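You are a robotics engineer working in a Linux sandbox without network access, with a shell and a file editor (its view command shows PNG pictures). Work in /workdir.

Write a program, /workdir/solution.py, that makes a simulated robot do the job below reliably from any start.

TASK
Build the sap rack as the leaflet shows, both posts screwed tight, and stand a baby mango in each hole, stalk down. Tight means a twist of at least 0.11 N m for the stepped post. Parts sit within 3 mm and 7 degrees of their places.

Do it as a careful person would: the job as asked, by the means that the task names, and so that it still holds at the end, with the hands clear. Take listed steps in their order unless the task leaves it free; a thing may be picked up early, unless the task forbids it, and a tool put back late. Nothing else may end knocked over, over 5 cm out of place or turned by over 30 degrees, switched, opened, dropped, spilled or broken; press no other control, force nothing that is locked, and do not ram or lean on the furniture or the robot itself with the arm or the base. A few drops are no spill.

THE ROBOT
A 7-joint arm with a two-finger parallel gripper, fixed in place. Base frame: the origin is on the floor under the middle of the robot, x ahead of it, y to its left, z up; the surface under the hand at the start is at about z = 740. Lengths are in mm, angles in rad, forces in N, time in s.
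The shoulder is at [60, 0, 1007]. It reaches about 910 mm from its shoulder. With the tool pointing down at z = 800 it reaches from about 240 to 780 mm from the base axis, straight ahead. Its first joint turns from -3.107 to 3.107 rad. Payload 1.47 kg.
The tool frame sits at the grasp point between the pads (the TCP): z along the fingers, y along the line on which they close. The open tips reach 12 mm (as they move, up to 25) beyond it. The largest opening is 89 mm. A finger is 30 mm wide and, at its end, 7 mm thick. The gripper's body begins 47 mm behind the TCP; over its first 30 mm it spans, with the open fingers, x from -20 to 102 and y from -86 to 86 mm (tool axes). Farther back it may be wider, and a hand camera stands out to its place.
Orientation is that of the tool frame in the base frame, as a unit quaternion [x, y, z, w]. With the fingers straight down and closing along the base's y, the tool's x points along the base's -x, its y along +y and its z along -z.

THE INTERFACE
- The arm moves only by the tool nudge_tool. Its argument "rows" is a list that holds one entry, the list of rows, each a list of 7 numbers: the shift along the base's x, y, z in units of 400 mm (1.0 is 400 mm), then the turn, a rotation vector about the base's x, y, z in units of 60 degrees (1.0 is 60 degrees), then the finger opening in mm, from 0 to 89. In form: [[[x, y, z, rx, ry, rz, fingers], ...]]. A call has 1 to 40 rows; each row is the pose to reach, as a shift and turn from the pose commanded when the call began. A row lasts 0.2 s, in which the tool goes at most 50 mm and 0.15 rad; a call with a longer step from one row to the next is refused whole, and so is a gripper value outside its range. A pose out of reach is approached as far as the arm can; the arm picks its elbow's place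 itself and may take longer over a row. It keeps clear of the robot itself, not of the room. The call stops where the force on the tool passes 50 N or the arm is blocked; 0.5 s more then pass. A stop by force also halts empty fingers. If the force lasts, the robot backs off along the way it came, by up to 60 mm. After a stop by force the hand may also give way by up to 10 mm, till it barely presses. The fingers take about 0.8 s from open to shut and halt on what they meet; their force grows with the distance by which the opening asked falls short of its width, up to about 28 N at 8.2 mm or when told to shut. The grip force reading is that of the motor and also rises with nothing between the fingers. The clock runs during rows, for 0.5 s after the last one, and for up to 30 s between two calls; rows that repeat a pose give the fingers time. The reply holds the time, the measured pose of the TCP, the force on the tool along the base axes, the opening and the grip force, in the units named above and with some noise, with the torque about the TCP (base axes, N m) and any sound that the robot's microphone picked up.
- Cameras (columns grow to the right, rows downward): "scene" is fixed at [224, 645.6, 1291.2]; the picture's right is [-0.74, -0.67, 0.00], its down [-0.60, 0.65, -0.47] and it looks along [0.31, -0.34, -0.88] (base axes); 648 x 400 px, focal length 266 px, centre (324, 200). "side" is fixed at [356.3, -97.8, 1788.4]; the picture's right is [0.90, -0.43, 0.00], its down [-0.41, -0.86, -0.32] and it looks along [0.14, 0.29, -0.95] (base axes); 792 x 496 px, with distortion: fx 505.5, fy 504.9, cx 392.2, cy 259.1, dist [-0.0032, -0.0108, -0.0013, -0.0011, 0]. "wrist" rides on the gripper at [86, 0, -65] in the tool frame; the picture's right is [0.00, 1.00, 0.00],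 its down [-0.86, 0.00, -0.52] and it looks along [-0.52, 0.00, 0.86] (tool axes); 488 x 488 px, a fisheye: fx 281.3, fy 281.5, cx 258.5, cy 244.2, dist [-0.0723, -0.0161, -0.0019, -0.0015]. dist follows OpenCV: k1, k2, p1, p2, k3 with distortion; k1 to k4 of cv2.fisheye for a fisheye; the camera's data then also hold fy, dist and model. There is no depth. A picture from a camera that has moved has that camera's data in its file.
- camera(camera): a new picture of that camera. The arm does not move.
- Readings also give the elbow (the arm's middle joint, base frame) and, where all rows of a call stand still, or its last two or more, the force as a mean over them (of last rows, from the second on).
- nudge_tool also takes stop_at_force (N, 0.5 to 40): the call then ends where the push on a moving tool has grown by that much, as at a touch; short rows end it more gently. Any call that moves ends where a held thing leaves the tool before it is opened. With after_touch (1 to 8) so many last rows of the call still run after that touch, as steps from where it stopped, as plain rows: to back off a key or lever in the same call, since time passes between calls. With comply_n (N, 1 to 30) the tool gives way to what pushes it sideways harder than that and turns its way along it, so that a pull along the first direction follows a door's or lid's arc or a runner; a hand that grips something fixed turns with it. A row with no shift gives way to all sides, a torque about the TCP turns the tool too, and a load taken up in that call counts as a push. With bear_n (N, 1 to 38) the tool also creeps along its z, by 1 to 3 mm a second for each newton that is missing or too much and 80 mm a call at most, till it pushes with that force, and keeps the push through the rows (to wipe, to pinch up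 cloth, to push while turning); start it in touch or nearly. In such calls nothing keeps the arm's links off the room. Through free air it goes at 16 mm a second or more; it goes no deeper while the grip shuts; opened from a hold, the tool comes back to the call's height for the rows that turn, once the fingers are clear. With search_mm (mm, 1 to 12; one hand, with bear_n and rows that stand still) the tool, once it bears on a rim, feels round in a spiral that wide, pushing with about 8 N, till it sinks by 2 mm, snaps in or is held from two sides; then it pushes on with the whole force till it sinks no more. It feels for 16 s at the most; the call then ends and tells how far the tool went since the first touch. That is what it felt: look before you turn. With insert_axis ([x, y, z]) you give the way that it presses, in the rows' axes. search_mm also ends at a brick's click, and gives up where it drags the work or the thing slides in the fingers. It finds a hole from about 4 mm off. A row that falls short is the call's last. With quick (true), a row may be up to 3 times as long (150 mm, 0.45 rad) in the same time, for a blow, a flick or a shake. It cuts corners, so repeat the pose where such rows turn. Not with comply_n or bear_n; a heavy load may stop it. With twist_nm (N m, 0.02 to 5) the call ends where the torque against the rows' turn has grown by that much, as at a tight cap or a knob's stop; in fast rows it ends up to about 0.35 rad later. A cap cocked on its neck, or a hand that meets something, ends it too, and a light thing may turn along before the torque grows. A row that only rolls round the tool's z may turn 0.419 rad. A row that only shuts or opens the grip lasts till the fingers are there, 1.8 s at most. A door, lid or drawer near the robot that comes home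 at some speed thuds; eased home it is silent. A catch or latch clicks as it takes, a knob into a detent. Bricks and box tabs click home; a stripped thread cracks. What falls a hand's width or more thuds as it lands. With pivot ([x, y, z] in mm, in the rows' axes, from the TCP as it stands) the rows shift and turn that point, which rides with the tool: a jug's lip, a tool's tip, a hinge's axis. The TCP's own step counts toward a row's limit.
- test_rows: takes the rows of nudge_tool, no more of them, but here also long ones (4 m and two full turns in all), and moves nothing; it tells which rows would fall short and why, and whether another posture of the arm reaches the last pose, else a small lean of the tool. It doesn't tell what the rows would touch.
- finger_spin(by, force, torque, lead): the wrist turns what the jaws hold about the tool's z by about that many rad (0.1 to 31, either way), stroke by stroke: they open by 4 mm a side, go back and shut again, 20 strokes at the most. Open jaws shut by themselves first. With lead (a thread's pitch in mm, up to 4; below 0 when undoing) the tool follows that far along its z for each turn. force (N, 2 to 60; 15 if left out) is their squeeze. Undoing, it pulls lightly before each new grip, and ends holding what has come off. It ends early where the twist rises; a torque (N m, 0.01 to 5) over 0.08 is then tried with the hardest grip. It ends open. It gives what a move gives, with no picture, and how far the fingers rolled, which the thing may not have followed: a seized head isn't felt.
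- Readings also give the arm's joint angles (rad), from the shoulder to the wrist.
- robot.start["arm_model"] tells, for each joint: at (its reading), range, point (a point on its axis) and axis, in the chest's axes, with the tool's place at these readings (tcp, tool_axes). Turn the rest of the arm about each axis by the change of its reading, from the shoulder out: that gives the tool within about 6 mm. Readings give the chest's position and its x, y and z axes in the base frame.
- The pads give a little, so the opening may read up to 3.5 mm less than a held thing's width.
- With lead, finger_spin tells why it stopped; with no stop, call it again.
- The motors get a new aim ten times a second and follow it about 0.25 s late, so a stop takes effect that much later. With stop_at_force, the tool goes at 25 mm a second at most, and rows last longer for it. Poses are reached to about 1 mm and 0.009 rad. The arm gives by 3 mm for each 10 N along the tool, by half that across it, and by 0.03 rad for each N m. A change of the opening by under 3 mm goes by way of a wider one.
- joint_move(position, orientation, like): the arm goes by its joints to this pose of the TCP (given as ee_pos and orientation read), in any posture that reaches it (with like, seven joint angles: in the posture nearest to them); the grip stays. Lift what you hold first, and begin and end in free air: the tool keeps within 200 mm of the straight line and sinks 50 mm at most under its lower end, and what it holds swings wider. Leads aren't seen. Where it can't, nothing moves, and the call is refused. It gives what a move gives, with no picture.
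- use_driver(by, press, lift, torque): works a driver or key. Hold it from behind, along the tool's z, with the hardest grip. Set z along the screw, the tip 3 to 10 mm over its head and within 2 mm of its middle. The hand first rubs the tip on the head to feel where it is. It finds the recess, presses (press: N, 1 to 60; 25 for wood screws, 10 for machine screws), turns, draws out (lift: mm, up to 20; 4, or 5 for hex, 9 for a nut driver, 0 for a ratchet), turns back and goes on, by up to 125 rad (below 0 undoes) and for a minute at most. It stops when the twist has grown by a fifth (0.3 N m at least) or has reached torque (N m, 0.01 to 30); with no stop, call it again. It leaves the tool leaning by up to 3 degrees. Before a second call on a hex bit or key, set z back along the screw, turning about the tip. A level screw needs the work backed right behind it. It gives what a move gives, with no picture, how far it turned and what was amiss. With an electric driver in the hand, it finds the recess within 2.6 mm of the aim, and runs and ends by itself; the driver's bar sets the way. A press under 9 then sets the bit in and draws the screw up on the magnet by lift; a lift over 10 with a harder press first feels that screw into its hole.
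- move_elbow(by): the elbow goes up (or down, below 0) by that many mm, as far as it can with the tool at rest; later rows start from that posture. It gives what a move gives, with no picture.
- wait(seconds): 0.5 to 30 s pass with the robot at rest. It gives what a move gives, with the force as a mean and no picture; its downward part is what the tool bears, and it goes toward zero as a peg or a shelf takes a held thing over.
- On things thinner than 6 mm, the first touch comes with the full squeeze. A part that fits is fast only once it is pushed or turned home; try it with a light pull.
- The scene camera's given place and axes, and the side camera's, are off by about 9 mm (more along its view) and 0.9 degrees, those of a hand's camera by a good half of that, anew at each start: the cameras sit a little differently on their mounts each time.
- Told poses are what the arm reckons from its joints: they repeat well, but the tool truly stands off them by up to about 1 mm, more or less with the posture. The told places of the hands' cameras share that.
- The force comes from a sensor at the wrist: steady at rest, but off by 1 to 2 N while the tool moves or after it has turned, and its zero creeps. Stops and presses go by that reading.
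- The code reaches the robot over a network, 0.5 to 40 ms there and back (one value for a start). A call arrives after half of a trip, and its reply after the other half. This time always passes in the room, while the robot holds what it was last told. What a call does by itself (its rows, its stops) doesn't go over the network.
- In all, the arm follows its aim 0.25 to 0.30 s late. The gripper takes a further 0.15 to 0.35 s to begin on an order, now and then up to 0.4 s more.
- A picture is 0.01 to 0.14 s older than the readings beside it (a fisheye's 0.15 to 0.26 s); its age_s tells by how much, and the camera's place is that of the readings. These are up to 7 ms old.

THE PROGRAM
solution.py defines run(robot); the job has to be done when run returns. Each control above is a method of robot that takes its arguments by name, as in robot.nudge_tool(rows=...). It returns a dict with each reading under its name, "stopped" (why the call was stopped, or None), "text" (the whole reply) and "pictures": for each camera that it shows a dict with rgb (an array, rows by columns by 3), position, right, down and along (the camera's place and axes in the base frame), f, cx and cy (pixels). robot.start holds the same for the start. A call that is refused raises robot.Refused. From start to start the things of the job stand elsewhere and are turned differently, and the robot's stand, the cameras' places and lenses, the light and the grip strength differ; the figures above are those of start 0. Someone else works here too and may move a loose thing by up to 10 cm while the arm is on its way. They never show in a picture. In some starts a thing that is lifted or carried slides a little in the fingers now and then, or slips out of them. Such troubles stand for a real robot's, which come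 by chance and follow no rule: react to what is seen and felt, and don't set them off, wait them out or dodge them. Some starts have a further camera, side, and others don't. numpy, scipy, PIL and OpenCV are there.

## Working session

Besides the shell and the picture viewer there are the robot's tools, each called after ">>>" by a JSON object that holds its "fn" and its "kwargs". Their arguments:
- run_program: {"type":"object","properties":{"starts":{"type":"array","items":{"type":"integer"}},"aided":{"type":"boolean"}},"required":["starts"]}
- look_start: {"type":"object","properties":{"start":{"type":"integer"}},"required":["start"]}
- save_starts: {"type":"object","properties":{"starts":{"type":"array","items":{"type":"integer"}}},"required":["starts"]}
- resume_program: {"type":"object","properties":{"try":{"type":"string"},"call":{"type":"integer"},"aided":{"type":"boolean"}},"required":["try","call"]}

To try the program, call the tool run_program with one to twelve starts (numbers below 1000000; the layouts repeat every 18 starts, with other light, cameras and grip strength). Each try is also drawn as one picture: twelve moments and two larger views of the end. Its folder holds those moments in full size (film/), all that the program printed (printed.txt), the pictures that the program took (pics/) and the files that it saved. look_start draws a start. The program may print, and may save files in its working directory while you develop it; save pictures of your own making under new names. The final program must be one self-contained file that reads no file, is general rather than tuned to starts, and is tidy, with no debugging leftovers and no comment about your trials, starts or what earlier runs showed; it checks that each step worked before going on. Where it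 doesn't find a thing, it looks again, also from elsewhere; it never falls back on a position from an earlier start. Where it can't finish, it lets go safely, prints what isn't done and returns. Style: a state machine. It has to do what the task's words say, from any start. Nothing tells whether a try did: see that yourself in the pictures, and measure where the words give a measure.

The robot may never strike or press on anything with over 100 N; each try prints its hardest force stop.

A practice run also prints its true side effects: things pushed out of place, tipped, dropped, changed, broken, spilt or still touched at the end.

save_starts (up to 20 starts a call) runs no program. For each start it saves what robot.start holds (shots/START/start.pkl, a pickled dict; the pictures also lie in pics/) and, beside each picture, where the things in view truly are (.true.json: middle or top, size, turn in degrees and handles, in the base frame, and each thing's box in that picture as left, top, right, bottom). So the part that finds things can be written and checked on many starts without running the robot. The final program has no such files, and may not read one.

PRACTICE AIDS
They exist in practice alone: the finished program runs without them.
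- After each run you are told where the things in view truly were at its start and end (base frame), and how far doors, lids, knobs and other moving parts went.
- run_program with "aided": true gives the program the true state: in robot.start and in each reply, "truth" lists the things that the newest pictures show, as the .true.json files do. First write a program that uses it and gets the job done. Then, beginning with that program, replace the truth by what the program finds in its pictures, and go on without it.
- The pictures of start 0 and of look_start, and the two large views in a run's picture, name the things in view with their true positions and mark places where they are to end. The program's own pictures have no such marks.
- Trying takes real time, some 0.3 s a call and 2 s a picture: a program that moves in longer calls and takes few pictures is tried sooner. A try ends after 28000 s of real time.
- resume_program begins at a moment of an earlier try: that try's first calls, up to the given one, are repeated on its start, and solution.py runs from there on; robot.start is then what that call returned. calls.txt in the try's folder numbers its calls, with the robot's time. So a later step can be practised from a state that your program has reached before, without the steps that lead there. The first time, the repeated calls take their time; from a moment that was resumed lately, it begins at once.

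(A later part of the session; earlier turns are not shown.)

```bash
cd /workdir && cat src/d_*.py
```

```text
# ---------------------------------------------------------------- finding things

class Chart:
    """A square patch seen from above at any height, merged from several pictures."""

    def __init__(self, views, centre, half, step):
        ticks = np.arange(-half, half + 1, step)
        self.views, self.step, self.levels = views, step, {}
        self.xy = np.stack(np.meshgrid(ticks + centre[0], ticks + centre[1]), -1)

    def blur(self, image, mm):
        return cv2.GaussianBlur(image, (0, 0), mm / self.step)

    def level(self, z, cue):
        """Three layers: the edges' doubled direction (two of them), and where the cue stands out."""
        if (z, cue) not in self.levels:
            points = np.dstack([self.xy, np.full(self.xy.shape[:2], z)])
            total, weights = 0, 1e-3
            for view in self.views:
                uv = view.project(points)
                seen = cv2.erode((sample(view.open, uv) > 0.99).astype(np.float32), np.ones((5, 5)))
                colours = self.blur(sample(view.cue('colour'), uv), 2)
                dx, dy = (cv2.Sobel(colours, -1, *d) / (8 * self.step) for d in ((1, 0), (0, 1)))
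                xx, yy, xy = ((a * b).sum(-1) for a, b in ((dx, dx), (dy, dy), (dx, dy)))
                edges = np.dstack([xx - yy, 2 * xy]) / (xx + yy + 0.012 ** 2)[..., None]
                value = sample(view.cue(cue), uv)
                contrast = np.tanh((value - self.blur(value * seen, 35) / (self.blur(seen, 35) + 1e-6)) / 0.4)
                sight = view.pose[:3, 3] - points
                weight = seen * np.maximum(sight[..., 2], 0) ** 2 * 300 ** 2 / length(sight) ** 4
                total, weights = total + np.dstack([edges, contrast]) * weight[..., None], weights + weight
            self.levels[z, cue] = (total / weights[..., None]).astype(np.float32)
        return self.levels[z, cue]


@dataclass
class Stance:
    """A way in which a shape rests on a level surface, and how to spot it there."""
    shape: Shape
    rest: np.ndarray
    levels: tuple
    turns: np.ndarray
    size: float
    cue: str
    cue_share: float

    def templates(self, step):
        """For each level, a picture of the shape's edge directions and of its inside less its surround."""
        count = int((self.size + 25) / step)
        ticks = np.arange(-count, count + 1) * step
        xy = np.stack(np.meshgrid(ticks, ticks), -1)
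        points, normals = self.shape.outline(local(self.rest, [1, 1, 1500]))
        points, normals = place(self.rest, points), unit((normals @ self.rest[:3, :3].T)[:, :2])
        for z in self.levels:
            near = np.abs(points[:, 2] - z) < 16
            edges = np.zeros(xy.shape, np.float32)
            for p, n in zip(np.round(points[near, :2] / step).astype(int) + count, normals[near]):
                edges[p[1], p[0]] += np.array([n[0] ** 2 - n[1] ** 2, 2 * n[0] * n[1]]) / near.sum()
            depth = self.shape.distance(local(self.rest, np.dstack([xy, np.full(xy.shape[:2], z)])))
            inside, around = depth < 0, (depth > 3) & (depth < 18)
            region = inside / max(inside.sum(), 1) - around / max(around.sum(), 1)
            yield z, np.dstack([cv2.GaussianBlur(edges, (0, 0), 0.8) * (1 - self.cue_share), region * self.cue_share]).astype(np.float32)

    def candidates(self, chart, floor, allowed, count):
        """The poses on the chart that suit this stance best."""
        best, best_yaw = np.full(chart.xy.shape[:2], -9.0), np.zeros(chart.xy.shape[:2])
        layers = [(cv2.split(chart.level(floor + z, self.cue)), template) for z, template in self.templates(chart.step)]
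        for yaw in self.turns:
            score = 0
            for maps, template in layers:
                middle = (len(template) - 1) / 2
                a, b, region = cv2.split(cv2.warpAffine(template, cv2.getRotationMatrix2D((middle, middle), -np.degrees(yaw), 1), template.shape[:2]))
                c, s = np.cos(2 * yaw), np.sin(2 * yaw)
                for image, kernel in zip(maps, (c * a - s * b, s * a + c * b, region)):
                    score = score + cv2.filter2D(image, -1, kernel, borderType=cv2.BORDER_CONSTANT) / len(layers)
            best_yaw[score > best] = yaw
            best = np.maximum(best, score)
        best[~allowed] = -9
        found = []
        while len(found) < count and best.max() > 0.08:
            peak = np.unravel_index(np.argmax(best), best.shape)
            found.append((best[peak], Thing(self.shape, flat_pose([*chart.xy[peak], floor], best_yaw[peak]) @ self.rest)))
            best[length(chart.xy - chart.xy[peak]) < 35] = -9
        return found


def lying(slope, height):
    """The pose of a long thing on its side, z along x and sloping down by `slope`, y up."""
    return axes_pose([0, 1, 0], [np.cos(slope), 0, -np.sin(slope)], (0, 0, height))


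STANCES = {
    REST: [Stance(REST, pose(position=(0, 0, 6)), (8,), full_turn(2, 180), 228, 'blue', 0.7)],
    GUIDE: [Stance(GUIDE, pose(position=(0, 0, 6)), (8,), full_turn(2, 180), 228, 'light', 0.6)],
    TRAY: [Stance(TRAY, pose(), (3,), full_turn(2, 180), 242, 'light', 0.4)],
    LEAFLET: [Stance(LEAFLET, pose(), (2,), full_turn(3), 285, 'paper', 0.6)],
    SHIRTS: [Stance(SHIRTS, pose(), (38,), full_turn(3, 180), 236, 'orange', 0.7)],
    MANGO: [Stance(MANGO, lying(0.105, 23.5), (24,), full_turn(12), 56, 'green', 0.5)],
    POST: [Stance(POST, pose(), (12, 45, 70), full_turn(1, 1), 16, 'dark', 1.0),
           Stance(POST, lying(0.103, 14.1) @ pose(position=(0, 0, -40)), (13,), full_turn(12), 64, 'dark', 0.7)],
}


def likeness(thing, views, others):
    """How well the pictures bear out a thing at its pose, from 0 to 1."""
    supports = [edge_support(piece, view, others) for piece in [thing] + thing.riders for view in views]
    return sum(share * count for share, count in supports) / max(sum(count for _, count in supports), 25)


def is_green(thing, view):
    colours, seen = view.plan(view.rgb, place(thing.pose, 0.6 * thing.shape.skin))
    red, green, blue = np.log(np.median(colours[seen], 0) + 0.035) if seen.any() else np.zeros(3)
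    return green > red + 0.08 and green > blue - 0.15


def best_views(thing, views, others, count):
    """The pictures that show most of a thing, largest."""
    def worth(view):
        points = place(thing.pose, visible_outline(thing, view, others)[0])
        return np.sum(1 / length(points - view.pose[:3, 3]))
    ranked = sorted(((worth(view), k) for k, view in enumerate(views)), reverse=True)
    return [views[k] for value, k in ranked[:count] if value > 0.2 * ranked[0][0]]


def resting_prior(thing):
    """Leaves a thing free to slide and turn on its surface, and a little to rock."""
    rock = {MANGO: 0.15, POST: 0.02, REST: 0.15, GUIDE: 0.05}.get(thing.shape, 0.002)
    return thing.pose, np.diag(1 / np.array([25, 25, 1 if thing.shape is TRAY else 5, rock, rock, 0.4]))


def misfit(thing, views, others):
    """The outline's mean distance from the pictures' edges in mm, with missing edges counted as far."""
    outlines = [(view, visible_outline(thing, view, others)) for view in views]
    matches = [match_edges(thing, view, outline, 4) for view, outline in outlines if len(outline[0]) > 3]
    errors = [np.where(m.strength > 0.06, np.minimum(np.abs(m.offset) / length(m.slope), 2), 2) for m in matches]
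    return np.concatenate(errors).mean() if errors else 2.0


def settle(thing, views, others, reaches=(10, 5, 3, 2)):
    """Fits a resting thing, trying the ways round that look alike from afar. Gives its likeness."""
    views = best_views(thing, views, others, 3)
    ways = [thing.pose]
    if thing.shape is MANGO:
        ways += [thing.pose @ HALF_TURN]
    if thing.shape in (MANGO, POST) and abs(thing.axis[2]) < 0.5:
        across = turn(np.pi * unit(UP - thing.axis * thing.axis[2]))
        ways += [pose(across @ T[:3, :3], thing.middle - across @ T[:3, :3] @ thing.shape.middle) for T in ways]
    fitted = []
    for way in ways:
        thing.pose = way
        fit([thing], views, [resting_prior(thing)], reaches, others)
        fitted.append((misfit(thing, views, others) if len(ways) > 1 else 0, thing.pose))
    thing.pose = min(fitted, key=lambda pair: pair[0])[1]
    resting = -7 < place(thing.pose, thing.shape.skin)[:, 2].min() - TABLE < 125
    coloured = thing.shape is not MANGO or bool(views) and is_green(thing, views[0])
    thing.likeness = likeness(thing, views, others) * resting * coloured
    return thing.likeness


def seated_mango(seat, spin, lean=(0, 0, 0)):
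    """The pose of a mango in a seat, turned by `spin` and leaning by a rotation vector."""
    return seat @ pose(turn(lean) @ turn(spin * UP) @ turn([0, 0.04, 0]), Mango.SEAT_POINT[2] * UP) @ pose(position=-Mango.SEAT_POINT)


SP = 1.5
def spin_in(seat, thing):
    return heading(thing.pose[:3, 0] @ seat[:3, :3])


def settle_in_seat(mango, seat, views, others):
    """Fits a mango that stands in a hole, trying the ways it may lean. Gives its likeness."""
    spin, fitted = spin_in(seat, mango), []
    leans = [(0, 0, 0), (0.16, 0, 0), (-0.16, 0, 0), (0, 0.16, 0), (0, -0.16, 0)]
    for turned, lean in itertools.product((0, np.pi / 2, -np.pi / 2, np.pi), leans):
        mango.pose = seated_mango(seat, spin + turned, lean)
        fit([mango], views, [held_near(mango.pose, SP, 0.15, 0.4, 2, Mango.SEAT_POINT)], (8, 4, 2), others)
        fitted.append((misfit(mango, views, others), mango.pose))
        if lean == leans[-1] and min(error for error, _ in fitted) < 0.6:
            break
    mango.pose = min(fitted, key=lambda pair: pair[0])[1]
    mango.likeness = likeness(mango, views, others)
    return mango.likeness


def fit_in_hand(shape, hold, view, gap, others):
    """The part between the pads as the picture shows it. It may have slid, or swung about their axis."""
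    shape, fitted = shape.gripped(hold[:3, 1], gap), []
    weights = np.diag(1 / np.array([1.5, 1, 1.5, 0.02, 0.04, 0.02])) @ np.kron(np.eye(2), view.tool[:3, :3].T)
    for slide, swing in [(0, 0), (0, 0.25), (0, -0.25), (12, 0), (0, 0.55), (0, -0.55)]:
        thing = Thing(shape, shifted(view.tool @ pose(turn([0, swing, 0])) @ inverse(hold), -slide * UP))
        for reaches in ((14, 7), (4, 3)):
            fit([thing], [view], [(thing.pose, weights)], reaches, others)
        thing.likeness = likeness(thing, [view], others)
        fitted.append(thing)
        if thing.likeness > 0.75:
            break
    return max(fitted, key=lambda thing: thing.likeness)


def discover(shape, chart, allowed, others, count, least):
    """Up to `count` new things of a shape on the chart's allowed part, the likeliest first."""
    suspects = []
    for stance in STANCES[shape]:
        for score, thing in stance.candidates(chart, TABLE + (0 if shape in (LEAFLET, SHIRTS) else 6), allowed, count + 3):
            if settle(thing, chart.views, others) > least:
                suspects.append((thing.likeness + 0.5 * score, thing))
    found = []
    for _, thing in sorted(suspects, key=lambda pair: -pair[0]):
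        core = place(thing.pose, (thing.shape.skin + thing.shape.middle) / 2)
        if not any(np.mean(other.distance(core) < 0) > 0.15 for other in found + [o for o in others if o.shape is not BOARD]):
            found.append(thing)
    return found[:count]
```

```bash
cd /workdir && cat src/e_*.py src/f_*.py
```

```text
# ---------------------------------------------------------------- the arm

class Setback(Exception):
    """A step did not work out."""


def tool_pose(reading):
    return pose(Rotation.from_quat(reading['orientation']).as_matrix(), reading['ee_pos'])


class Kinematics:
    """The chain of joints, from the model that the robot tells. Works on many postures at once."""
    STRAIGHT_ELBOW, EASY_MARGIN = 0.4, 0.65
    WRISTS = [(0, 1.1, -2), (0, 1.1, 0), (0, 1.1, 2), (1.5, 0.9, -1.5), (-1.5, 0.9, 1.5), (1.2, 0.6, 1.8), (-1.2, 0.6, -1.8)]

    def __init__(self, start):
        model = start['arm_model']
        chest = pose(np.transpose(start['chest axes']), start['chest position'])
        self.at = np.array(model['at'])
        self.low, self.high = np.array(model['range']).T
        self.low[3] = self.STRAIGHT_ELBOW
        self.points, self.axes = place(chest, model['point']), unit(model['axis']) @ chest[:3, :3].T
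        self.tool = chest @ pose(np.transpose(model['tool_axes']), model['tcp'])
        self.shoulder = self.points[1]
        self.twists = np.zeros((7, 4, 4))
        self.twists[:, :3, :3] = np.cross(np.eye(3), self.axes[:, None])
        self.twists[:, :3, 3] = np.cross(self.points, self.axes)

    def forward(self, joints):
        """The tool's poses, and for each joint a point on its axis and that axis."""
        T, points, axes = np.tile(np.eye(4), (len(joints), 1, 1)), [], []
        for j, twist in enumerate(self.twists):
            points.append(T[:, :3, :3] @ self.points[j] + T[:, :3, 3])
            axes.append(T[:, :3, :3] @ self.axes[j])
            angle = (joints[:, j] - self.at[j])[:, None, None]
            T = T @ (np.eye(4) + np.sin(angle) * twist + (1 - np.cos(angle)) * (twist @ twist))
        return T @ self.tool, np.stack(points, 1), np.stack(axes, 1)

    def within_reach(self, tools):
        """Whether the outstretched arm could bring its wrist to where each of these poses needs it."""
        wrist = local(self.tool, self.points[5])
        shoulder = np.einsum('ni,nij->nj', self.shoulder - tools[:, :3, 3], tools[:, :3, :3])
        stretch = length(self.points[3] - self.shoulder) + length(self.points[5] - self.points[3])
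        return np.hypot(length(shoulder[:, :2]) - length(wrist[:2]), shoulder[:, 2] - wrist[2]) < stretch - 2

    def unease(self, joints):
        """For each joint, how far it is pressed toward a limit, or the elbow swung aside."""
        beyond = joints - np.clip(joints, self.low + self.EASY_MARGIN, self.high - self.EASY_MARGIN)
        beyond[:, 2] += 0.15 * joints[:, 2]
        return beyond

    def solve(self, tools, joints, rounds=40, turned=1.0):
        """Postures for these poses, starting from the given ones, and their strain (inf if there is none).

        With `turned` at 0 only the positions count.
        """
        for k in range(rounds + 1):
            reached, points, axes = self.forward(joints)
            error = np.hstack([(tools - reached)[:, :3, 3] / 300, turned * turn_between(reached, tools)])[..., None]
            J = np.concatenate([np.cross(axes, reached[:, None, :3, 3] - points) / 300, turned * axes], 2)
            early = k < rounds - 6
            ease = -0.7 * early * turned * self.unease(joints)[..., None]
            Jt = J.transpose(0, 2, 1)
            step = (J @ np.linalg.solve(Jt @ J + (2e-3 if early else 1e-5) * np.eye(6), error - Jt @ ease) + ease)[..., 0]
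            step *= 0.4 / np.maximum(np.abs(step).max(1, keepdims=True), 0.4)
            joints = np.clip(joints + step, self.low + 0.12, self.high - 0.12)
        return joints, np.where(length(error[..., 0]) < 2e-3, np.sum((self.unease(joints) / 0.3) ** 2, 1), np.inf)

    def postures(self, tools, near):
        """The easiest posture for each pose, with a liking for those near a given one."""
        wrists = place_each(tools, np.array([[0, 0, -120.0]]))[:, 0] - self.shoulder
        seeds = np.array([[[heading(at), 0.2, 0, 1.9, *wrist] for wrist in self.WRISTS] for at in wrists]).reshape(-1, 7)
        joints, strain = self.solve(np.repeat(tools, len(self.WRISTS), 0), seeds)
        costs = (strain + 0.3 * length(joints - near)).reshape(len(tools), -1)
        best = np.arange(len(tools)) * len(self.WRISTS) + costs.argmin(1)
        return joints[best], costs.min(1)


class Arm:
    """The robot's controls in terms of tool poses. Moves give why they stopped early, or None."""

    def __init__(self, robot):
        self.robot = robot
        self.mount = Mount(pose())
        self.opening = 89.0
        self.take(robot.start)
        self.camera = inverse(self.pose) @ camera_pose(robot.start['pictures']['wrist'])

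    def take(self, reading):
        self.reading, self.pose, self.joints = reading, tool_pose(reading), np.array(reading['joint angles'])
        self.gap, self.squeeze = reading['finger_gap'], reading['gripper_force']
        return reading['stopped']

    def call(self, control, **arguments):
        try:
            return self.take(getattr(self.robot, control)(**arguments))
        except self.robot.Refused as refusal:
            raise Setback(f'the robot refused a move ({refusal})') from None

    def follow(self, poses, **options):
        rows = [[*(T[:3, 3] - self.pose[:3, 3]) / 400, *turn_between(self.pose, T) / (np.pi / 3), self.opening] for T in poses]
        return self.call('nudge_tool', rows=[np.array(rows).tolist()], **options)

    def move(self, goal, step=20.0, **options):
        """Goes in a straight line, by `step` mm a row."""
        change = np.r_[goal[:3, 3] - self.pose[:3, 3], turn_between(self.pose, goal)]
        count = int(np.clip(max(length(change[:3]) / step, length(change[3:]) / 0.08) + 1, 1, 39))
        return self.follow([stepped(self.pose, change * (k + 1) / count) for k in range(count)] + [goal], **options)

    def shift(self, shift, step=20.0, **options):
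        return self.move(shifted(self.pose, shift), step, **options)

    def swing(self, tool, joints):
        quaternion = Rotation.from_matrix(tool[:3, :3]).as_quat()
        return self.call('joint_move', position=tool[:3, 3].tolist(), orientation=quaternion.tolist(), like=joints.tolist())

    def fingers(self, opening, rows=3):
        self.opening = float(np.clip(opening, 0, 89))
        return self.follow([self.pose] * rows)

    def pinch(self, width, force):
        """Shuts by small steps till the pads touch, then by as much as gives that force."""
        self.fingers(width + 3)
        while self.squeeze < 1.5 and self.opening > width - 16:
            self.fingers(self.opening - 3.05)
        self.fingers(self.opening - max(force - self.squeeze, 0) / 1.9)

    def look(self):
        self.call('wait', seconds=0.5)
        return View(self.robot.camera(camera='wrist')['pictures']['wrist'], self.mount, self.pose, self.gap)


# ---------------------------------------------------------------- planning moves

WRIST_BOXES = [((-37, -52, -160), (37, 52, -100)), ((-58, -17, -125), (-35, 17, -85)), ((72, -16, -98), (106, 16, -62)),
               ((35, -12, -130), (80, 12, -90)), ((-42, -42, -290), (42, 42, -160))]


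@lru_cache
def hand_balls(gap):
    """The hand, its camera and the wrist as rows of x, y, z and radius in the tool frame."""
    balls = []
    for low, high in np.array(hand_boxes(gap) + WRIST_BOXES, float):
        radius = (high - low).min() / 2
        ticks = [np.linspace(a + radius, b - radius, int((b - a) / (2 * radius) + 0.99)) for a, b in zip(low, high)]
        balls += [(*p, radius) for p in itertools.product(*ticks)] + [(*p, 0) for p in itertools.product(*zip(low, high))]
    return np.array(balls)


class World:
    """What is known to stand on the table. A thing in the hand is not among them."""

    def __init__(self):
        self.things = []

    def of(self, shape):
        return [thing for thing in self.things if thing.shape is shape]

    def room(self, centres, radii, skip=(), floor_credit=0.0):
        """For each row of balls, its least distance to anything, up to 40 mm."""
        room = np.minimum(centres[..., 2] - radii - TABLE + floor_credit, 40)
        radii, centres = np.broadcast_to(radii, room.shape), centres.astype(np.float32)
        for thing in self.things:
            if thing not in skip:
                skin = place(thing.pose, thing.shape.skin)
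                near = centres[..., 2] - radii < skin[:, 2].max() + 40
                near[near] = length(centres[near] - thing.middle) - radii[near] < thing.shape.size + 40
                credit = floor_credit * (thing.shape is BOARD) - thing.shape.berth
                room[near] = np.minimum(room[near], thing.distance(centres[near]) - radii[near] + credit)
        return room.min(-1)


@dataclass
class Visit:
    """A pose for the hand, the straight way out of it, and the posture at that way's end."""
    index: int
    tool: np.ndarray
    way: np.ndarray
    joints: np.ndarray
    cost: float

    @property
    def hover(self):
        return shifted(self.tool, self.way)


class Planner:
    LEAST_ROOM, AMPLE_ROOM, TRAVEL_ROOM = 3.5, 12.0, 25.0

    def __init__(self, kinematics, world):
        self.kinematics, self.world = kinematics, world
        self.chance, self.whim = np.random.default_rng(0), 0.0

    def hand_room(self, tools, balls, skip=(), floor_credit=0.0):
        return self.world.room(place_each(tools, balls[:, :3]), balls[:, 3], skip, floor_credit)

    def arm_room(self, joints, balls):
        """The room that the forearm has among the things, and the hand beside the upper arm."""
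        tools, points, _ = self.kinematics.forward(joints)
        shares = np.linspace(0, 1, 6)[:, None]
        upper, fore = (points[:, None, a] + shares * (points[:, None, b] - points[:, None, a]) for a, b in ((1, 3), (3, 5)))
        front = balls[balls[:, 2] > -150][::3]
        beside = length(place_each(tools, front[:, :3])[:, :, None] - upper[:, None]).min(2) - front[:, 3] - 60
        return np.minimum(self.world.room(fore[:, 1:], 58.0), beside.min(1))

    def cramp(self, room):
        return np.where(room < self.LEAST_ROOM, np.inf, (np.maximum(self.AMPLE_ROOM - room, 0) / 5) ** 2)

    def visits(self, tools, ways, costs, gap, near, skip=(), most=150):
        """Those of the poses that the hand can go straight into and out of, cheapest first."""
        ways, balls = np.broadcast_to(ways, (len(tools), 3)), hand_balls(round(gap))
        costs = costs + self.whim * self.chance.random(len(tools))
        room = np.where(np.isfinite(costs) & self.kinematics.within_reach(tools), np.inf, 0)
        for share in (0, 0.08, 0.2, 0.4, 0.7, 1) if ways.any() else (0,):
            free = room >= self.LEAST_ROOM
            room[free] = np.minimum(room[free], self.hand_room(shifted(tools[free], share * ways[free]), balls, skip, 1.0))
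        costs = costs + self.cramp(room)
        found = []
        for chosen in np.array_split(np.argsort(costs)[:np.isfinite(costs).sum()], range(most, 6 * most, most))[:-1]:
            if len(found) >= most // 10 or not len(chosen):
                break
            inner, strain = self.kinematics.postures(tools[chosen], near)
            outer, outer_strain = self.kinematics.solve(shifted(tools[chosen], ways[chosen]), inner, 14)
            total = costs[chosen] + np.maximum(strain, outer_strain) + self.cramp(self.arm_room(inner, balls) - 10)
            total += np.maximum(np.abs(outer - inner).max(1) - 0.5, 0) * 10
            found += [Visit(k, tools[k], ways[k], q, cost) for k, q, cost in zip(chosen, outer, total) if np.isfinite(cost)]
        return sorted(found, key=lambda visit: visit.cost)

    def viewpoint(self, target, size, camera, near, taken):
        """Where to look at a place from: near, unhindered, and unlike the ways in `taken`."""
        ray = np.array([-np.sin(0.37), 0, np.cos(0.37)])
        choices = list(itertools.product(full_turn(30), (-1.05, -0.7, -0.35, 0, 0.3), (1, 1.35, 1.8)))
        tools = np.array([hand_down(target, yaw, pitch) @ pose(position=-camera[:3, 3] - ray * far * max(200, 1.25 * size))
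                          for yaw, pitch, far in choices])
        sights = place_each(tools, camera[None, :3, 3]) - target
        hidden = self.world.room(target + sights * np.linspace(0.55, 1, 12)[:, None], 0.0) < 20
        costs = np.array([4 * (far - 1) for _, _, far in choices]) + 10 * hidden + 3 * (unit(sights[:, 0])[:, 2] > 0.94)
        costs[self.hand_room(tools, hand_balls(89)) < 30] = np.inf
        for sight in taken:
            costs += 12 * np.maximum(0.65 - np.arccos(np.clip(unit(sights[:, 0]) @ unit(sight), -1, 1)), 0)
        visits = self.visits(tools, np.zeros(3), costs, 89, near, most=90)
        if not visits:
            raise Setback('a place cannot be looked at')
        return min(visits, key=lambda visit: visit.cost + 0.4 * length(visit.joints - near))

    def arcs(self, start, goal):
        """Ever higher ways from one posture to another, each a list of postures."""
        yield [start, goal]
        postures = np.linspace(start, goal, int(np.abs(goal - start).max() / 1.1) + 2)
        tools = self.kinematics.forward(postures)[0]
        ends = tools[[0, -1], :3, 3] - self.kinematics.shoulder * [1, 1, 0]
        radius, bearing, z = np.linspace(*[(length(at[:2]), heading(at), at[2]) for at in ends], len(postures)).T
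        for height, farthest in itertools.product(TABLE + np.array([150, 185, 220, 270, 340, 430]), (680, 540, 420)):
            out = np.clip(radius, 330, farthest)
            targets = np.column_stack([out * np.cos(bearing), out * np.sin(bearing), np.maximum(z, height)])
            targets[:, :2] += self.kinematics.shoulder[:2]
            moves = targets - tools[:, :3, 3]
            raised = self.kinematics.solve(shifted(tools, moves), postures, 12, turned=0)[0]
            yield [start, *raised[1:-1], goal]
            yield [start, *raised[int(length(moves[0]) < 15):len(raised) - int(length(moves[-1]) < 15)], goal]

    def route(self, start, goal, balls):
        """Postures to swing through from one posture to another, as low as is safe."""
        best = (-np.inf, None)
        for corners in self.arcs(start, goal):
            path = np.vstack([np.linspace(a, b, int(np.abs(b - a).max() / 0.04) + 3) for a, b in zip(corners, corners[1:])])
            tools = self.kinematics.forward(path)[0]
            room = np.minimum(self.hand_room(tools, balls), self.arm_room(path, balls))
            from_ends = [room[k] + 0.2 * length(tools[:, :3, 3] - tools[k, :3, 3]) for k in (0, -1)]
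            spare = np.min(room - np.minimum(self.TRAVEL_ROOM, np.minimum(*from_ends)))
            best = max(best, (spare, corners), key=lambda pair: pair[0])
            if spare > -3:
                break
        if best[0] < -12:
            raise Setback('there is no clear way for the arm')
        return [q for a, b in zip(best[1], best[1][1:]) for q in self.legs(a, b)]

    def legs(self, start, goal):
        """Halves a swing till the tool keeps near a straight line in each part."""
        at = self.kinematics.forward(np.linspace(start, goal, 9))[0][:, :3, 3]
        if length(at - np.linspace(at[0], at[-1], 9)).max() < 90 and at[:, 2].min() > min(at[0, 2], at[-1, 2]) - 25:
            return [goal]
        return self.legs(start, (start + goal) / 2) + self.legs((start + goal) / 2, goal)
```

```bash
cd /workdir && cat src/g_*.py
```

```text
# ---------------------------------------------------------------- how each kind of part is held and where it goes

SEATS = ([(POST, (side * Rail.EYE_AT, 0, Tray.FLOOR)) for side in (-1, 1)]
         + [(rail, (0, 0, Tray.FLOOR + rail.seat)) for rail in (REST, GUIDE)]
         + [(MANGO, (k * Rail.PITCH, 0, 73.0)) for k in range(-2, 3)])


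@dataclass
class Goal:
    """A pose at which to let a thing go: in a seat of the rack, or on the way to one."""
    pose: np.ndarray
    cost: float
    seat: np.ndarray = None


@dataclass
class Transfer:
    """How to take hold of a thing, and the pull on it if it is only to be drawn along."""
    thing: Thing
    pick: Visit
    hold: np.ndarray
    opening: float
    cost: float
    pull: np.ndarray = None


def loaded_balls(shape, hold, gap):
    """The hand together with a thing in it."""
    return np.vstack([hand_balls(round(gap)), np.column_stack([local(hold, shape.skin), np.ones(len(shape.skin))])])


def slanted_hold(thing, slant, roll, along, inset, depth, width, rise=0.0, skew=0.0):
    """A hold on a long thing, the fingers at `slant` to its axis and rolled from above about it.

    The point at `along` on the axis lies `inset` from the pads' middle and `depth` behind their tips.
    """
    up = np.array([0, 1.0, 0]) if thing.stands else thing.pose[2, :3]
    frame = axes_pose(np.cross(up, UP), UP, along * UP) @ pose(turn([0, skew, 0]) @ turn(roll * UP)) @ pose(position=(0, rise, 0))
    c, s = np.cos(slant), np.sin(slant)
    return frame @ axes_pose([0, c, -s], [0, -s, -c], (0, 0, 0)) @ pose(position=(-inset, 0, depth - finger_reach(width)))


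@dataclass
class Handling:
    """How a kind of part is held. A hold is the tool's pose in the part's frame."""
    width: float            # of the part between the pads
    opening: float          # of the fingers on the way to it
    release: float          # of the fingers when they let go
    lift: float             # the straight way up from where it lies
    drop: float             # the straight way down to its goal
    force: float = None     # of the grip, if the part cannot bear the full one
    doubt: float = 0.0      # a picture must show it to have slid by more than this to be believed
    DETOUR = 10.0

    def holds(self, thing):
        """Pairs of a hold and its cost; each also serves with the camera on the other side."""
        raise NotImplementedError

    def tugs(self, thing):
        """Like holds, but good enough only to draw the part along the table."""
        return []

    def seatings(self, hold, seat):
        """The goals in a seat for a part in this hold."""
        raise NotImplementedError

    def resting_places(self, hold, thing, site):
        """Goals from which a part is easier to take up again."""
        return []


class PostHandling(Handling):
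    def holds(self, thing):
        if not thing.stands:
            return [(slanted_hold(thing, slant, roll, along, 0, (corner - 15 * abs(np.cos(slant))) / np.sin(slant), self.width),
                     3 * abs(roll) + (10 - corner) / 3 + 6 * (slant > 1.3))
                    for slant in degrees(40, 50, 60, 70, 90, 115, 135) for roll in degrees(-20, 0, 20)
                    for along in (48, 62) for corner in (6.5, 8.5)]
        above = [(slanted_hold(thing, 0, roll, 70, 0, finger_reach(self.width), self.width), 0) for roll in full_turn(15, 180)]
        return above + [(slanted_hold(thing, slant, roll, along, 0, 9, self.width), 1)
                        for slant in degrees(25, 45, 60, 72) for roll in full_turn(15) for along in (55, 68)]

    def seatings(self, hold, seat):
        return [Goal(seat @ flat_pose((0, 0, 0), yaw), 0, seat) for yaw in full_turn(30) if hold[2, 2] < -0.98]

    def resting_places(self, hold, thing, site):
        floors = [site.rack.pose @ pose(position=(x, 0, Tray.FLOOR)) for x in (-90, 0, 90)]
        goals = [Goal(floor @ flat_pose((0, 0, 0), yaw), self.DETOUR) for floor in floors for yaw in full_turn(20)]
        if not thing.stands:
            goals += [Goal(floors[1] @ flat_pose((0, 0, 0), yaw) @ laid_level(thing), 2 * self.DETOUR) for yaw in (0, np.pi)]
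        return goals


class RailHandling(Handling):
    def holds(self, thing):
        return [(hand_down((x, 0, z), 0), abs(x) / 15 + (z - 17) / 3) for x in (0, -38, 38, -90, 90) for z in (17, 21, 25)]

    def seatings(self, hold, seat):
        return [Goal(way, 0, seat) for way in (seat, seat @ HALF_TURN)]


class MangoHandling(Handling):
    FINGER_ROOM = 4.6

    def holds(self, thing):
        return [(slanted_hold(thing, slant, roll, -3 if slant < 1.6 else -8, 7 if slant < 1.6 else -7, 8.5, self.width, rise),
                 4 * abs(roll) + rise / 3 + abs(slant - 1.0))
                for slant in degrees(35, 42, 50, 58, 66, 74, 84, 105, 125, 140) for roll in degrees(-30, -15, 0, 15, 30)
                for rise in (0, 3, 6)]

    def tugs(self, thing):
        return [(slanted_hold(thing, slant, roll, along, 7 * np.sign(np.cos(slant)), 8.5, self.width, rise, skew),
                 4 * abs(roll) + 5 * abs(skew) + abs(along + 5) / 15 + rise / 3)
                for slant in degrees(35, 50, 65, 80, 100, 115, 130, 145) for roll in degrees(*range(-30, 31, 10))
                for skew in degrees(*range(-36, 37, 12)) for along in (-25, -5, 15) for rise in (0, 3, 6)]

    def seatings(self, hold, seat):
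        if hold[2, 2] > 0:
            return []
        upright = seated_mango(pose(), 0)
        balls = hand_balls(round(self.width))
        lowest = np.min(place(upright @ hold, balls[:, :3])[:, 2] - balls[:, 3], where=length(balls[:, :3]) < 45, initial=99)
        plate = Tray.FLOOR + GUIDE.seat + Rail.PLATE - SEATS[-1][1][2]
        fall = max(plate + self.FINGER_ROOM - lowest, 0)
        return [Goal(seat @ flat_pose((fall + more) * UP, yaw) @ upright, max(fall + more - 30, 0) / 2.5, seat)
                for yaw in full_turn(15) for more in (0, 7) if fall + more < 45]

    def resting_places(self, hold, thing, site):
        goals = []
        for x, y, yaw in itertools.product((-360, 360), (-100, 0, 100), full_turn(30)):
            rest = site.board.pose @ flat_pose((x, y, BOARD.height), yaw) @ laid_level(thing)
            outward = (rest[:3, 3] - site.shoulder) * [1, 1, 0]
            goals.append(Goal(rest, self.DETOUR + max(length(outward) - 480, 0) / 50 + 2 * (1 + rest[:3, 2] @ unit(outward))))
        return goals


def laid_level(thing):
    """A lying thing's pose on a level surface, with the same side up as it has now."""
    rest = STANCES[thing.shape][-1].rest
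    roll = heading(rest[2, :2]) - heading(thing.pose[2, :2])
    return rest @ pose(turn(roll * UP))


HANDLING = {POST: PostHandling(width=20, opening=46, release=40, lift=70, drop=45),
            REST: RailHandling(width=56, opening=76, release=72, lift=125, drop=110),
            GUIDE: RailHandling(width=78, opening=89, release=89, lift=70, drop=50),
            MANGO: MangoHandling(width=52, opening=74, release=58, lift=85, drop=90, force=10.0, doubt=3.5)}


class Site:
    """The rack on its board, and the transfers that build it up."""

    def __init__(self, planner, rack):
        self.planner, self.world, self.rack = planner, planner.world, rack
        self.shoulder = planner.kinematics.shoulder
        self.board = Thing(BOARD, flat_pose([*rack.at[:2], TABLE], heading(rack.pose[:3, 0])))

    def open_seats(self):
        """The shapes still missing, in the leaflet's order, with their seats."""
        seats = [(shape, self.rack.pose @ pose(position=at)) for shape, at in SEATS]
        return [(shape, seat) for shape, seat in seats
                if not any(rider.shape is shape and length(rider.at - seat[:3, 3]) < 30 for rider in self.rack.riders)]

    def picks(self, thing, holds, opening, near):
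        """The visits at which a thing can be gripped in one of these holds."""
        handling = HANDLING[thing.shape]
        pairs = [(thing.pose @ hold @ way, cost) for hold, cost in holds for way in (pose(), HALF_TURN)]
        if not pairs:
            return []
        tools, costs = (np.array(column, float) for column in zip(*pairs))
        ways = unit(UP - tools[:, :3, 1] * tools[:, 2:3, 1]) * handling.lift
        shut_room = self.planner.hand_room(tools, hand_balls(round(handling.width)), [thing], 1.0)
        costs[shut_room < Planner.LEAST_ROOM] = np.inf
        return self.planner.visits(tools, ways, costs, opening, near)

    def placing(self, thing, hold, near, seated):
        """The best visit and goal for a thing in this hold: in a seat, or else at a resting place."""
        handling = HANDLING[thing.shape]
        if seated:
            goals = [goal for shape, seat in self.open_seats() if shape is thing.shape for goal in handling.seatings(hold, seat)]
        else:
            goals = handling.resting_places(hold, thing, self)
        if not goals:
            return None
        poses, costs = np.array([goal.pose for goal in goals]), np.array([goal.cost for goal in goals], float)
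        if not seated:
            below = self.rack if thing.shape is POST else self.board
            costs += 8 * (length(poses[:, :3, 3] - thing.came_from) < 30)
            costs += self.planner.cramp(self.world.room(place_each(poses, thing.shape.skin), 12.0, [thing, below], 40))
        visits = self.planner.visits(poses @ hold, handling.drop * UP, costs, handling.release, near, [thing], most=40)
        return (visits[0], goals[visits[0].index]) if visits else None

    def transfer(self, thing, near):
        """The cheapest way to bring a thing to its seat, or else nearer to that; None if there is none."""
        handling = HANDLING[thing.shape]
        picks, best = self.picks(thing, handling.holds(thing), handling.opening, near), None
        for seated, least in ((True, 3), (False, Handling.DETOUR)):
            tried = []
            for pick in picks:
                hold = inverse(thing.pose) @ pick.tool
                if len(tried) > 20 or best and pick.cost + least > best.cost:
                    break
                if any(length(turn_between(hold, other)) < 0.1 for other in tried) or seated and not handling.seatings(hold, pose()):
                    continue
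                tried.append(hold)
                placing = self.placing(thing, hold, pick.joints, seated)
                if placing and (not best or pick.cost + placing[0].cost < best.cost):
                    best = Transfer(thing, pick, hold, handling.opening, pick.cost + placing[0].cost)
        return best or self.haul(thing, near)

    def by_the_top(self, mango, near):
        """A way to take hold of a mango that stands in a hole."""
        holds = [(pose(position=(1, 0, 0)) @ slanted_hold(mango, 0, roll, along, 0, 0, 46), (along - 19) / 1.5)
                 for roll in full_turn(10, 180) for along in (19, 21, 23, 25, 28, 31)]
        for pick in self.picks(mango, holds, 60, near)[:1]:
            return Transfer(mango, pick, inverse(mango.pose) @ pick.tool, 60, pick.cost)
        return None

    def nearest_seat(self, thing):
        seats = [self.rack.pose @ pose(position=at) for shape, at in SEATS if shape is thing.shape]
        return min(seats, key=lambda seat: length(seat[:3, 3] - thing.at))

    def haul(self, thing, near):
        """A way to draw a thing along the table toward the robot."""
        inward = unit((self.shoulder - thing.at) * [1, 1, 0])
        pulls = [turn(side * UP) @ inward * far + 11 * UP for far in (110, 70) for side in degrees(0, 25, -25, 50, -50)]
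        for pick in self.picks(thing, HANDLING[thing.shape].tugs(thing), 84, near)[:10]:
            hold = inverse(thing.pose) @ pick.tool
            for pull in pulls:
                tools = np.array([shifted(pick.tool, pull * share + 11 * UP * (1 - share)) for share in (0.3, 0.6, 1)])
                if self.planner.hand_room(tools, loaded_balls(thing.shape, hold, 84), [thing, self.board]).min() > 5:
                    return Transfer(thing, pick, hold, 84, pick.cost + 3 * Handling.DETOUR, pull)
        return None
```

```bash
cd /workdir && sed -n 1,290p src/h_*.py
```

```text
# ---------------------------------------------------------------- the job

class Job:
    """The state machine. Each state does one step, checks it and returns the next state."""
    MOST_SETBACKS, MOST_ROUNDS, SURE = 25, 45, 0.6

    def __init__(self, robot):
        self.arm, self.world = Arm(robot), World()
        self.kinematics = Kinematics(robot.start)
        self.planner = Planner(self.kinematics, self.world)
        self.fixtures = [Thing(Slab(65, 65, 330), pose(position=[*self.kinematics.shoulder[:2], TABLE]))]
        self.fixtures += [Thing(Slab(40, 40, 90), pose(position=picture['position'] - 30 * UP))
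                          for name, picture in robot.start['pictures'].items() if name != 'wrist']
        self.site = self.thing = self.plan = self.goal = self.taken_at = None
        self.hold = None            # while a thing is in the hand, the tool's pose in its frame
        self.way_out = None         # while the hand is down among things, the pose that it came from
        self.rack_in_doubt = False
        self.views = []
        self.setbacks = self.rounds = self.surveys = self.searches = 0

    def run(self):
        state = self.survey
        while state:
            try:
                state = state()
            except Setback as setback:
                print(f'Setback: {setback}.')
                self.setbacks += 1
                self.planner.whim += 1.5
                state = self.recover if self.setbacks < self.MOST_SETBACKS else self.give_up if state != self.give_up else None

    # ------------------------------------------------------------ moving and looking

    def travel(self, visit):
        gap = round(self.arm.gap)
        balls = hand_balls(gap) if self.hold is None else loaded_balls(self.thing.shape, self.hold, gap)
        for joints in self.planner.route(self.arm.joints, visit.joints, balls):
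            self.swing(joints)

    def swing(self, joints, splits=3):
        """Goes to a posture by the joints, in halves where the robot refuses the whole."""
        try:
            stopped = self.arm.swing(self.kinematics.forward(joints[None])[0][0], joints)
        except Setback:
            if not splits:
                raise
            self.swing((self.arm.joints + joints) / 2, splits - 1)
            self.swing(joints, splits - 1)
        else:
            self.expect(stopped)

    def expect(self, stopped):
        if stopped:
            raise Setback(f'a move ended early ({stopped})')

    def look_from(self, tools):
        """Pictures from those of the poses that the hand can take."""
        views = []
        for tool in tools:
            for visit in self.planner.visits(tool[None], np.zeros(3), np.zeros(1), 89, self.arm.joints):
                self.travel(visit)
                views.append(self.arm.look())
        return views

    def look_at(self, targets, size):
        """A picture of each place, each from another side."""
        views = []
        for target in targets:
            taken = [view.pose[:3, 3] - target for view in views]
            self.travel(self.planner.viewpoint(target, size, self.arm.camera, self.arm.joints, taken))
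            views.append(self.arm.look())
        return views

    def back_out(self):
        if self.way_out is not None:
            goal, self.way_out = self.way_out, None
            self.expect(self.arm.shift(goal[:3, 3] - self.arm.pose[:3, 3], step=12))

    def look_at_rack(self):
        ends = [place(self.site.rack.pose, (x, 0, 40)) for x in (-150, 150)]
        return self.look_at(sorted(ends, key=lambda end: length(end - self.arm.pose[:3, 3])), 150)

    def follow_rack(self, views, reaches=(6, 3, 2)):
        """Fits the rack anew, as it is loose and may have shifted. Tells whether the pictures bear it out."""
        rack = self.site.rack
        level = flat_pose(rack.at, heading(rack.pose[:3, 0]))
        fit([rack], views, [held_near(level, reaches[0] / 2, 0.001, reaches[0] / 600, 0.3)], reaches, self.world.things)
        rack.likeness = likeness(rack, views, self.world.things)
        self.rack_in_doubt = rack.likeness < self.SURE
        return not self.rack_in_doubt

    def loose(self, shape):
        return [thing for thing in self.world.of(shape) if thing not in self.site.rack.riders]

    def missing(self, shape):
        return sum(kind is shape for kind, _ in self.site.open_seats()) - len(self.loose(shape))

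    def take_stock(self, views, centre, half, shapes, least):
        """Adds to the world the parts of these shapes that are still missing and show in the pictures."""
        chart = Chart(views, centre, half, 3)
        allowed = (length(chart.xy - self.kinematics.shoulder[:2]) < 950) & (length(chart.xy - self.kinematics.shoulder[:2]) > 200)
        for shape in shapes:
            if self.missing(shape) > 0:
                taken = np.zeros_like(allowed)
                for thing in self.world.things:
                    if thing.shape in (shape, LEAFLET):
                        taken |= thing.distance(np.dstack([chart.xy, np.full(allowed.shape, thing.middle[2] + 1)])) < 5
                self.world.things += discover(shape, chart, allowed & ~taken, self.world.things, self.missing(shape), least)

    # ------------------------------------------------------------ states: finding things

    def survey(self):
        """Sweeps the table from high above for the tray and the rails."""
        self.surveys += 1
        if self.surveys > 3:
            return self.give_up
        shoulder, height = self.kinematics.shoulder * [1, 1, 0], TABLE + 340
        self.site, self.world.things = None, self.fixtures + [Thing(Slab(1200, 1200, 275), pose(position=TABLE * UP))]
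        self.arm.opening = 89.0
        self.expect(self.arm.shift(max(height - self.arm.pose[2, 3], 0) * UP))
        bearings = degrees(-55, -20, 15, 50, 85) if self.surveys == 1 else degrees(*range(-130, 140, 32))
        bearings = bearings[::-1] if self.arm.pose[1, 3] > shoulder[1] else bearings
        self.views = self.look_from([hand_down(shoulder + turn(a * UP) @ [400, 0, height], a + np.pi, -0.5) for a in bearings])
        chart = Chart(self.views, shoulder, 950, 5)
        allowed = length(chart.xy - shoulder[:2]) < 850
        found = [STANCES[shape][0].candidates(chart, TABLE + 8, allowed, 1) for shape in (TRAY, REST, GUIDE)]
        if not all(found):
            return self.survey
        rack, *rails = [candidates[0][1] for candidates in found]
        if local(rack.pose, shoulder)[1] > 0:
            rack.pose = rack.pose @ HALF_TURN
        self.site = Site(self.planner, rack)
        unseen = Thing(Slab(340, 100, 270), self.site.board.pose @ pose(position=(0, 305, 0)))
        self.world.things = self.fixtures + [rack, *rails, unseen]
        return self.calibrate

    def calibrate(self):
        """Finds how the camera really sits on the hand, from near views of the rails and the tray."""
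        rack, things = self.site.rack, self.world.of(REST) + self.world.of(GUIDE) + [self.site.rack]
        stands = [((-60, -10, 182), 0, 0), ((-100, 20, 172), -np.pi / 2, -0.7), ((0, -30, 192), -np.pi / 2, 0),
                  ((100, 20, 172), -np.pi / 2, -0.7), ((60, -10, 182), np.pi, 0)]
        views = self.look_from([rack.pose @ hand_down(*stand) for stand in stands])
        fit(things[:2], views, [held_near(rail.pose, 30, 0.15) for rail in things[:2]], (16, 12, 8, 4, 2), mount=self.arm.mount)
        settle(rack, views, (), (12, 8, 4))
        fit(things, views + self.views, [resting_prior(thing) for thing in things], (3, 2, 2), mount=self.arm.mount)
        if len(views) < 4 or min(likeness(thing, views, ()) for thing in things) < self.SURE:
            self.arm.mount.correction = pose()
            return self.survey
        self.arm.mount.known = True
        self.views += views
        return self.map_out

    def map_out(self):
        """Finds what must be kept clear of, and the posts and the mangoes."""
        self.site = Site(self.planner, self.site.rack)
        board, unseen = self.site.board, self.world.things.pop()
        chart = Chart(self.views, board.at, 800, 5)
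        x, y, _ = np.moveaxis(local(board.pose, np.dstack([chart.xy, chart.xy[..., 0] * 0])), -1, 0)
        leaflet = discover(LEAFLET, chart, (y > BOARD.half[1] - 10) & (np.abs(x) < 500), [], 1, 0.75)
        shirts = discover(SHIRTS, chart, np.abs(x) > BOARD.half[0] + 80, [], 1, 0.3)
        beyond = Thing(Slab(1000, 150, 400), board.pose @ pose(position=(0, 600, 0)))
        self.world.things += [board, beyond] + (leaflet or [unseen]) + shirts
        self.take_stock(self.views, board.at, 660, (MANGO, POST), 0.5)
        return self.search if self.missing(MANGO) > 0 or self.missing(POST) > 0 else self.choose

    def search(self):
        """Looks all round the rack for parts that are missing, from other sides each time."""
        self.searches += 1
        spots = [(420, -80), (360, 200), (0, 150), (-360, 200), (-450, -60), (0, -120)]
        views = []
        for x, y in spots if self.searches % 2 else spots[::-1]:
            try:
                views += self.look_at([place(self.site.board.pose, (x, y, 20))], 230)
            except Setback:
                continue
        self.take_stock(views, self.site.board.at, 720, (REST, GUIDE, MANGO, POST), 0.5)
        return self.choose

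    def find_rack(self):
        """Looks for the rack round the place where it was last."""
        rack, was = self.site.rack, self.site.rack.pose
        views = self.look_at_rack()
        if self.follow_rack(views):
            return self.choose
        views += self.look_at([rack.at] * 2, 260)
        chart = Chart(views, was[:3, 3], 420, 3)
        for _, tray in STANCES[TRAY][0].candidates(chart, was[2, 3], length(chart.xy - was[:2, 3]) < 150, 4):
            rack.move_to(tray.pose if tray.pose[:3, 0] @ was[:3, 0] > 0 else tray.pose @ HALF_TURN)
            if self.follow_rack(views, (14, 8, 4, 2)):
                return self.choose
        rack.move_to(was)
        raise Setback('the rack is not where it was')

    def choose(self):
        """Takes the leaflet's next step, with the part that is easiest to bring there."""
        if self.rack_in_doubt:
            return self.find_rack
        self.rounds += 1
        seats = self.site.open_seats()
        if not seats:
            return self.inspect
        loose = sorted(self.loose(seats[0][0]), key=lambda thing: length(thing.at - self.kinematics.shoulder))
        if self.rounds > self.MOST_ROUNDS or not loose and self.searches > 5:
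            return self.give_up
        if not loose:
            return self.search
        costs = {}
        for thing in loose:
            if thing.shape is MANGO and thing.stands:
                self.thing = thing
                return self.check_mango
            plan = self.site.transfer(thing, self.arm.joints)
            costs[thing] = (plan.cost if plan else 60) + 6 * thing.setbacks
            if costs[thing] < 8:
                break
        self.thing = min(costs, key=costs.get)
        return self.locate

    def locate(self):
        """Looks closely at the chosen part, and round about it if it is not where it was."""
        thing, others = self.thing, self.world.things
        self.arm.opening = 89.0
        self.arm.fingers(89, rows=1)
        self.views = self.look_at([thing.middle] * 2, thing.shape.size)
        was = thing.middle
        if settle(thing, self.views, others) < self.SURE:
            self.world.things.remove(thing)
            self.take_stock(self.views, was, thing.shape.size + 220, (thing.shape,), self.SURE)
            return self.choose
        self.plan = self.site.transfer(thing, self.arm.joints)
        if not self.plan:
            raise Setback(f'the {thing.shape.name} cannot be reached')
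        return self.grasp

    # ------------------------------------------------------------ states: taking and carrying

    def grasp(self):
        """Goes down to the part, making sure on the way that it is still there, and grips it."""
        thing, plan, handling = self.thing, self.plan, HANDLING[self.thing.shape]
        self.arm.fingers(plan.opening, rows=1)
        self.travel(plan.pick)
        self.way_out = plan.pick.hover
        for share in (0.55, 0):
            self.views.append(self.arm.look())
            fit([thing], self.views, [resting_prior(thing)], (3, 2), self.world.things)
            if likeness(thing, self.views[-1:], self.world.things) < 0.75 * self.SURE:
                raise Setback(f'the {thing.shape.name} is not where it was')
            tool = pose(plan.pick.tool[:3, :3], place(thing.pose, plan.hold[:3, 3]))
            self.expect(self.arm.move(shifted(tool, share * plan.pick.way), step=8 if share else 3, stop_at_force=5))
        if handling.force:
            self.arm.pinch(plan.opening - 6 if plan.pull is not None else handling.width + 2 - 5 * thing.stands, handling.force)
        else:
            self.arm.fingers(0, rows=4)
        self.world.things.remove(thing)
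        self.hold, thing.came_from = inverse(thing.pose) @ self.arm.pose, thing.at
        self.taken_at = self.arm.pose
        if not self.grips():
            raise Setback(f'the fingers missed the {thing.shape.name}')
        if plan.pull is not None:
            return self.haul
        if thing.shape is MANGO and thing.stands:
            return self.straighten
        if self.arm.shift(unit(plan.pick.way) * 14, step=3.5, stop_at_force=4.5) and self.grips():
            self.let_go(plan.opening)
            raise Setback(f'the {thing.shape.name} is caught')
        self.back_out()
        return self.carry

    def grips(self):
        return self.arm.squeeze > 2.5 and self.arm.gap > 0.6 * HANDLING[self.thing.shape].width

    def haul(self):
        """Draws a far part nearer along the table."""
        pull = self.plan.pull
        self.way_out = shifted(self.way_out, pull)
        self.arm.shift(pull[2] * UP, step=4)
        self.arm.shift(pull * [1, 1, 0], step=5, stop_at_force=5)
        self.arm.shift(-pull[2] * UP, step=1.5, stop_at_force=2.5)
        self.let_go(self.plan.opening)
        return self.locate

    def see_in_hand(self):
        """Measures how the part sits in the fingers now. Gives the picture."""
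        thing, view = self.thing, self.arm.look()
        seen = fit_in_hand(thing.shape, self.hold, view, self.arm.gap, self.world.things)
        thing.likeness = seen.likeness
        if not self.grips() or seen.likeness < 0.7 * self.SURE:
            raise Setback(f'the {thing.shape.name} is not seen in the fingers')
```

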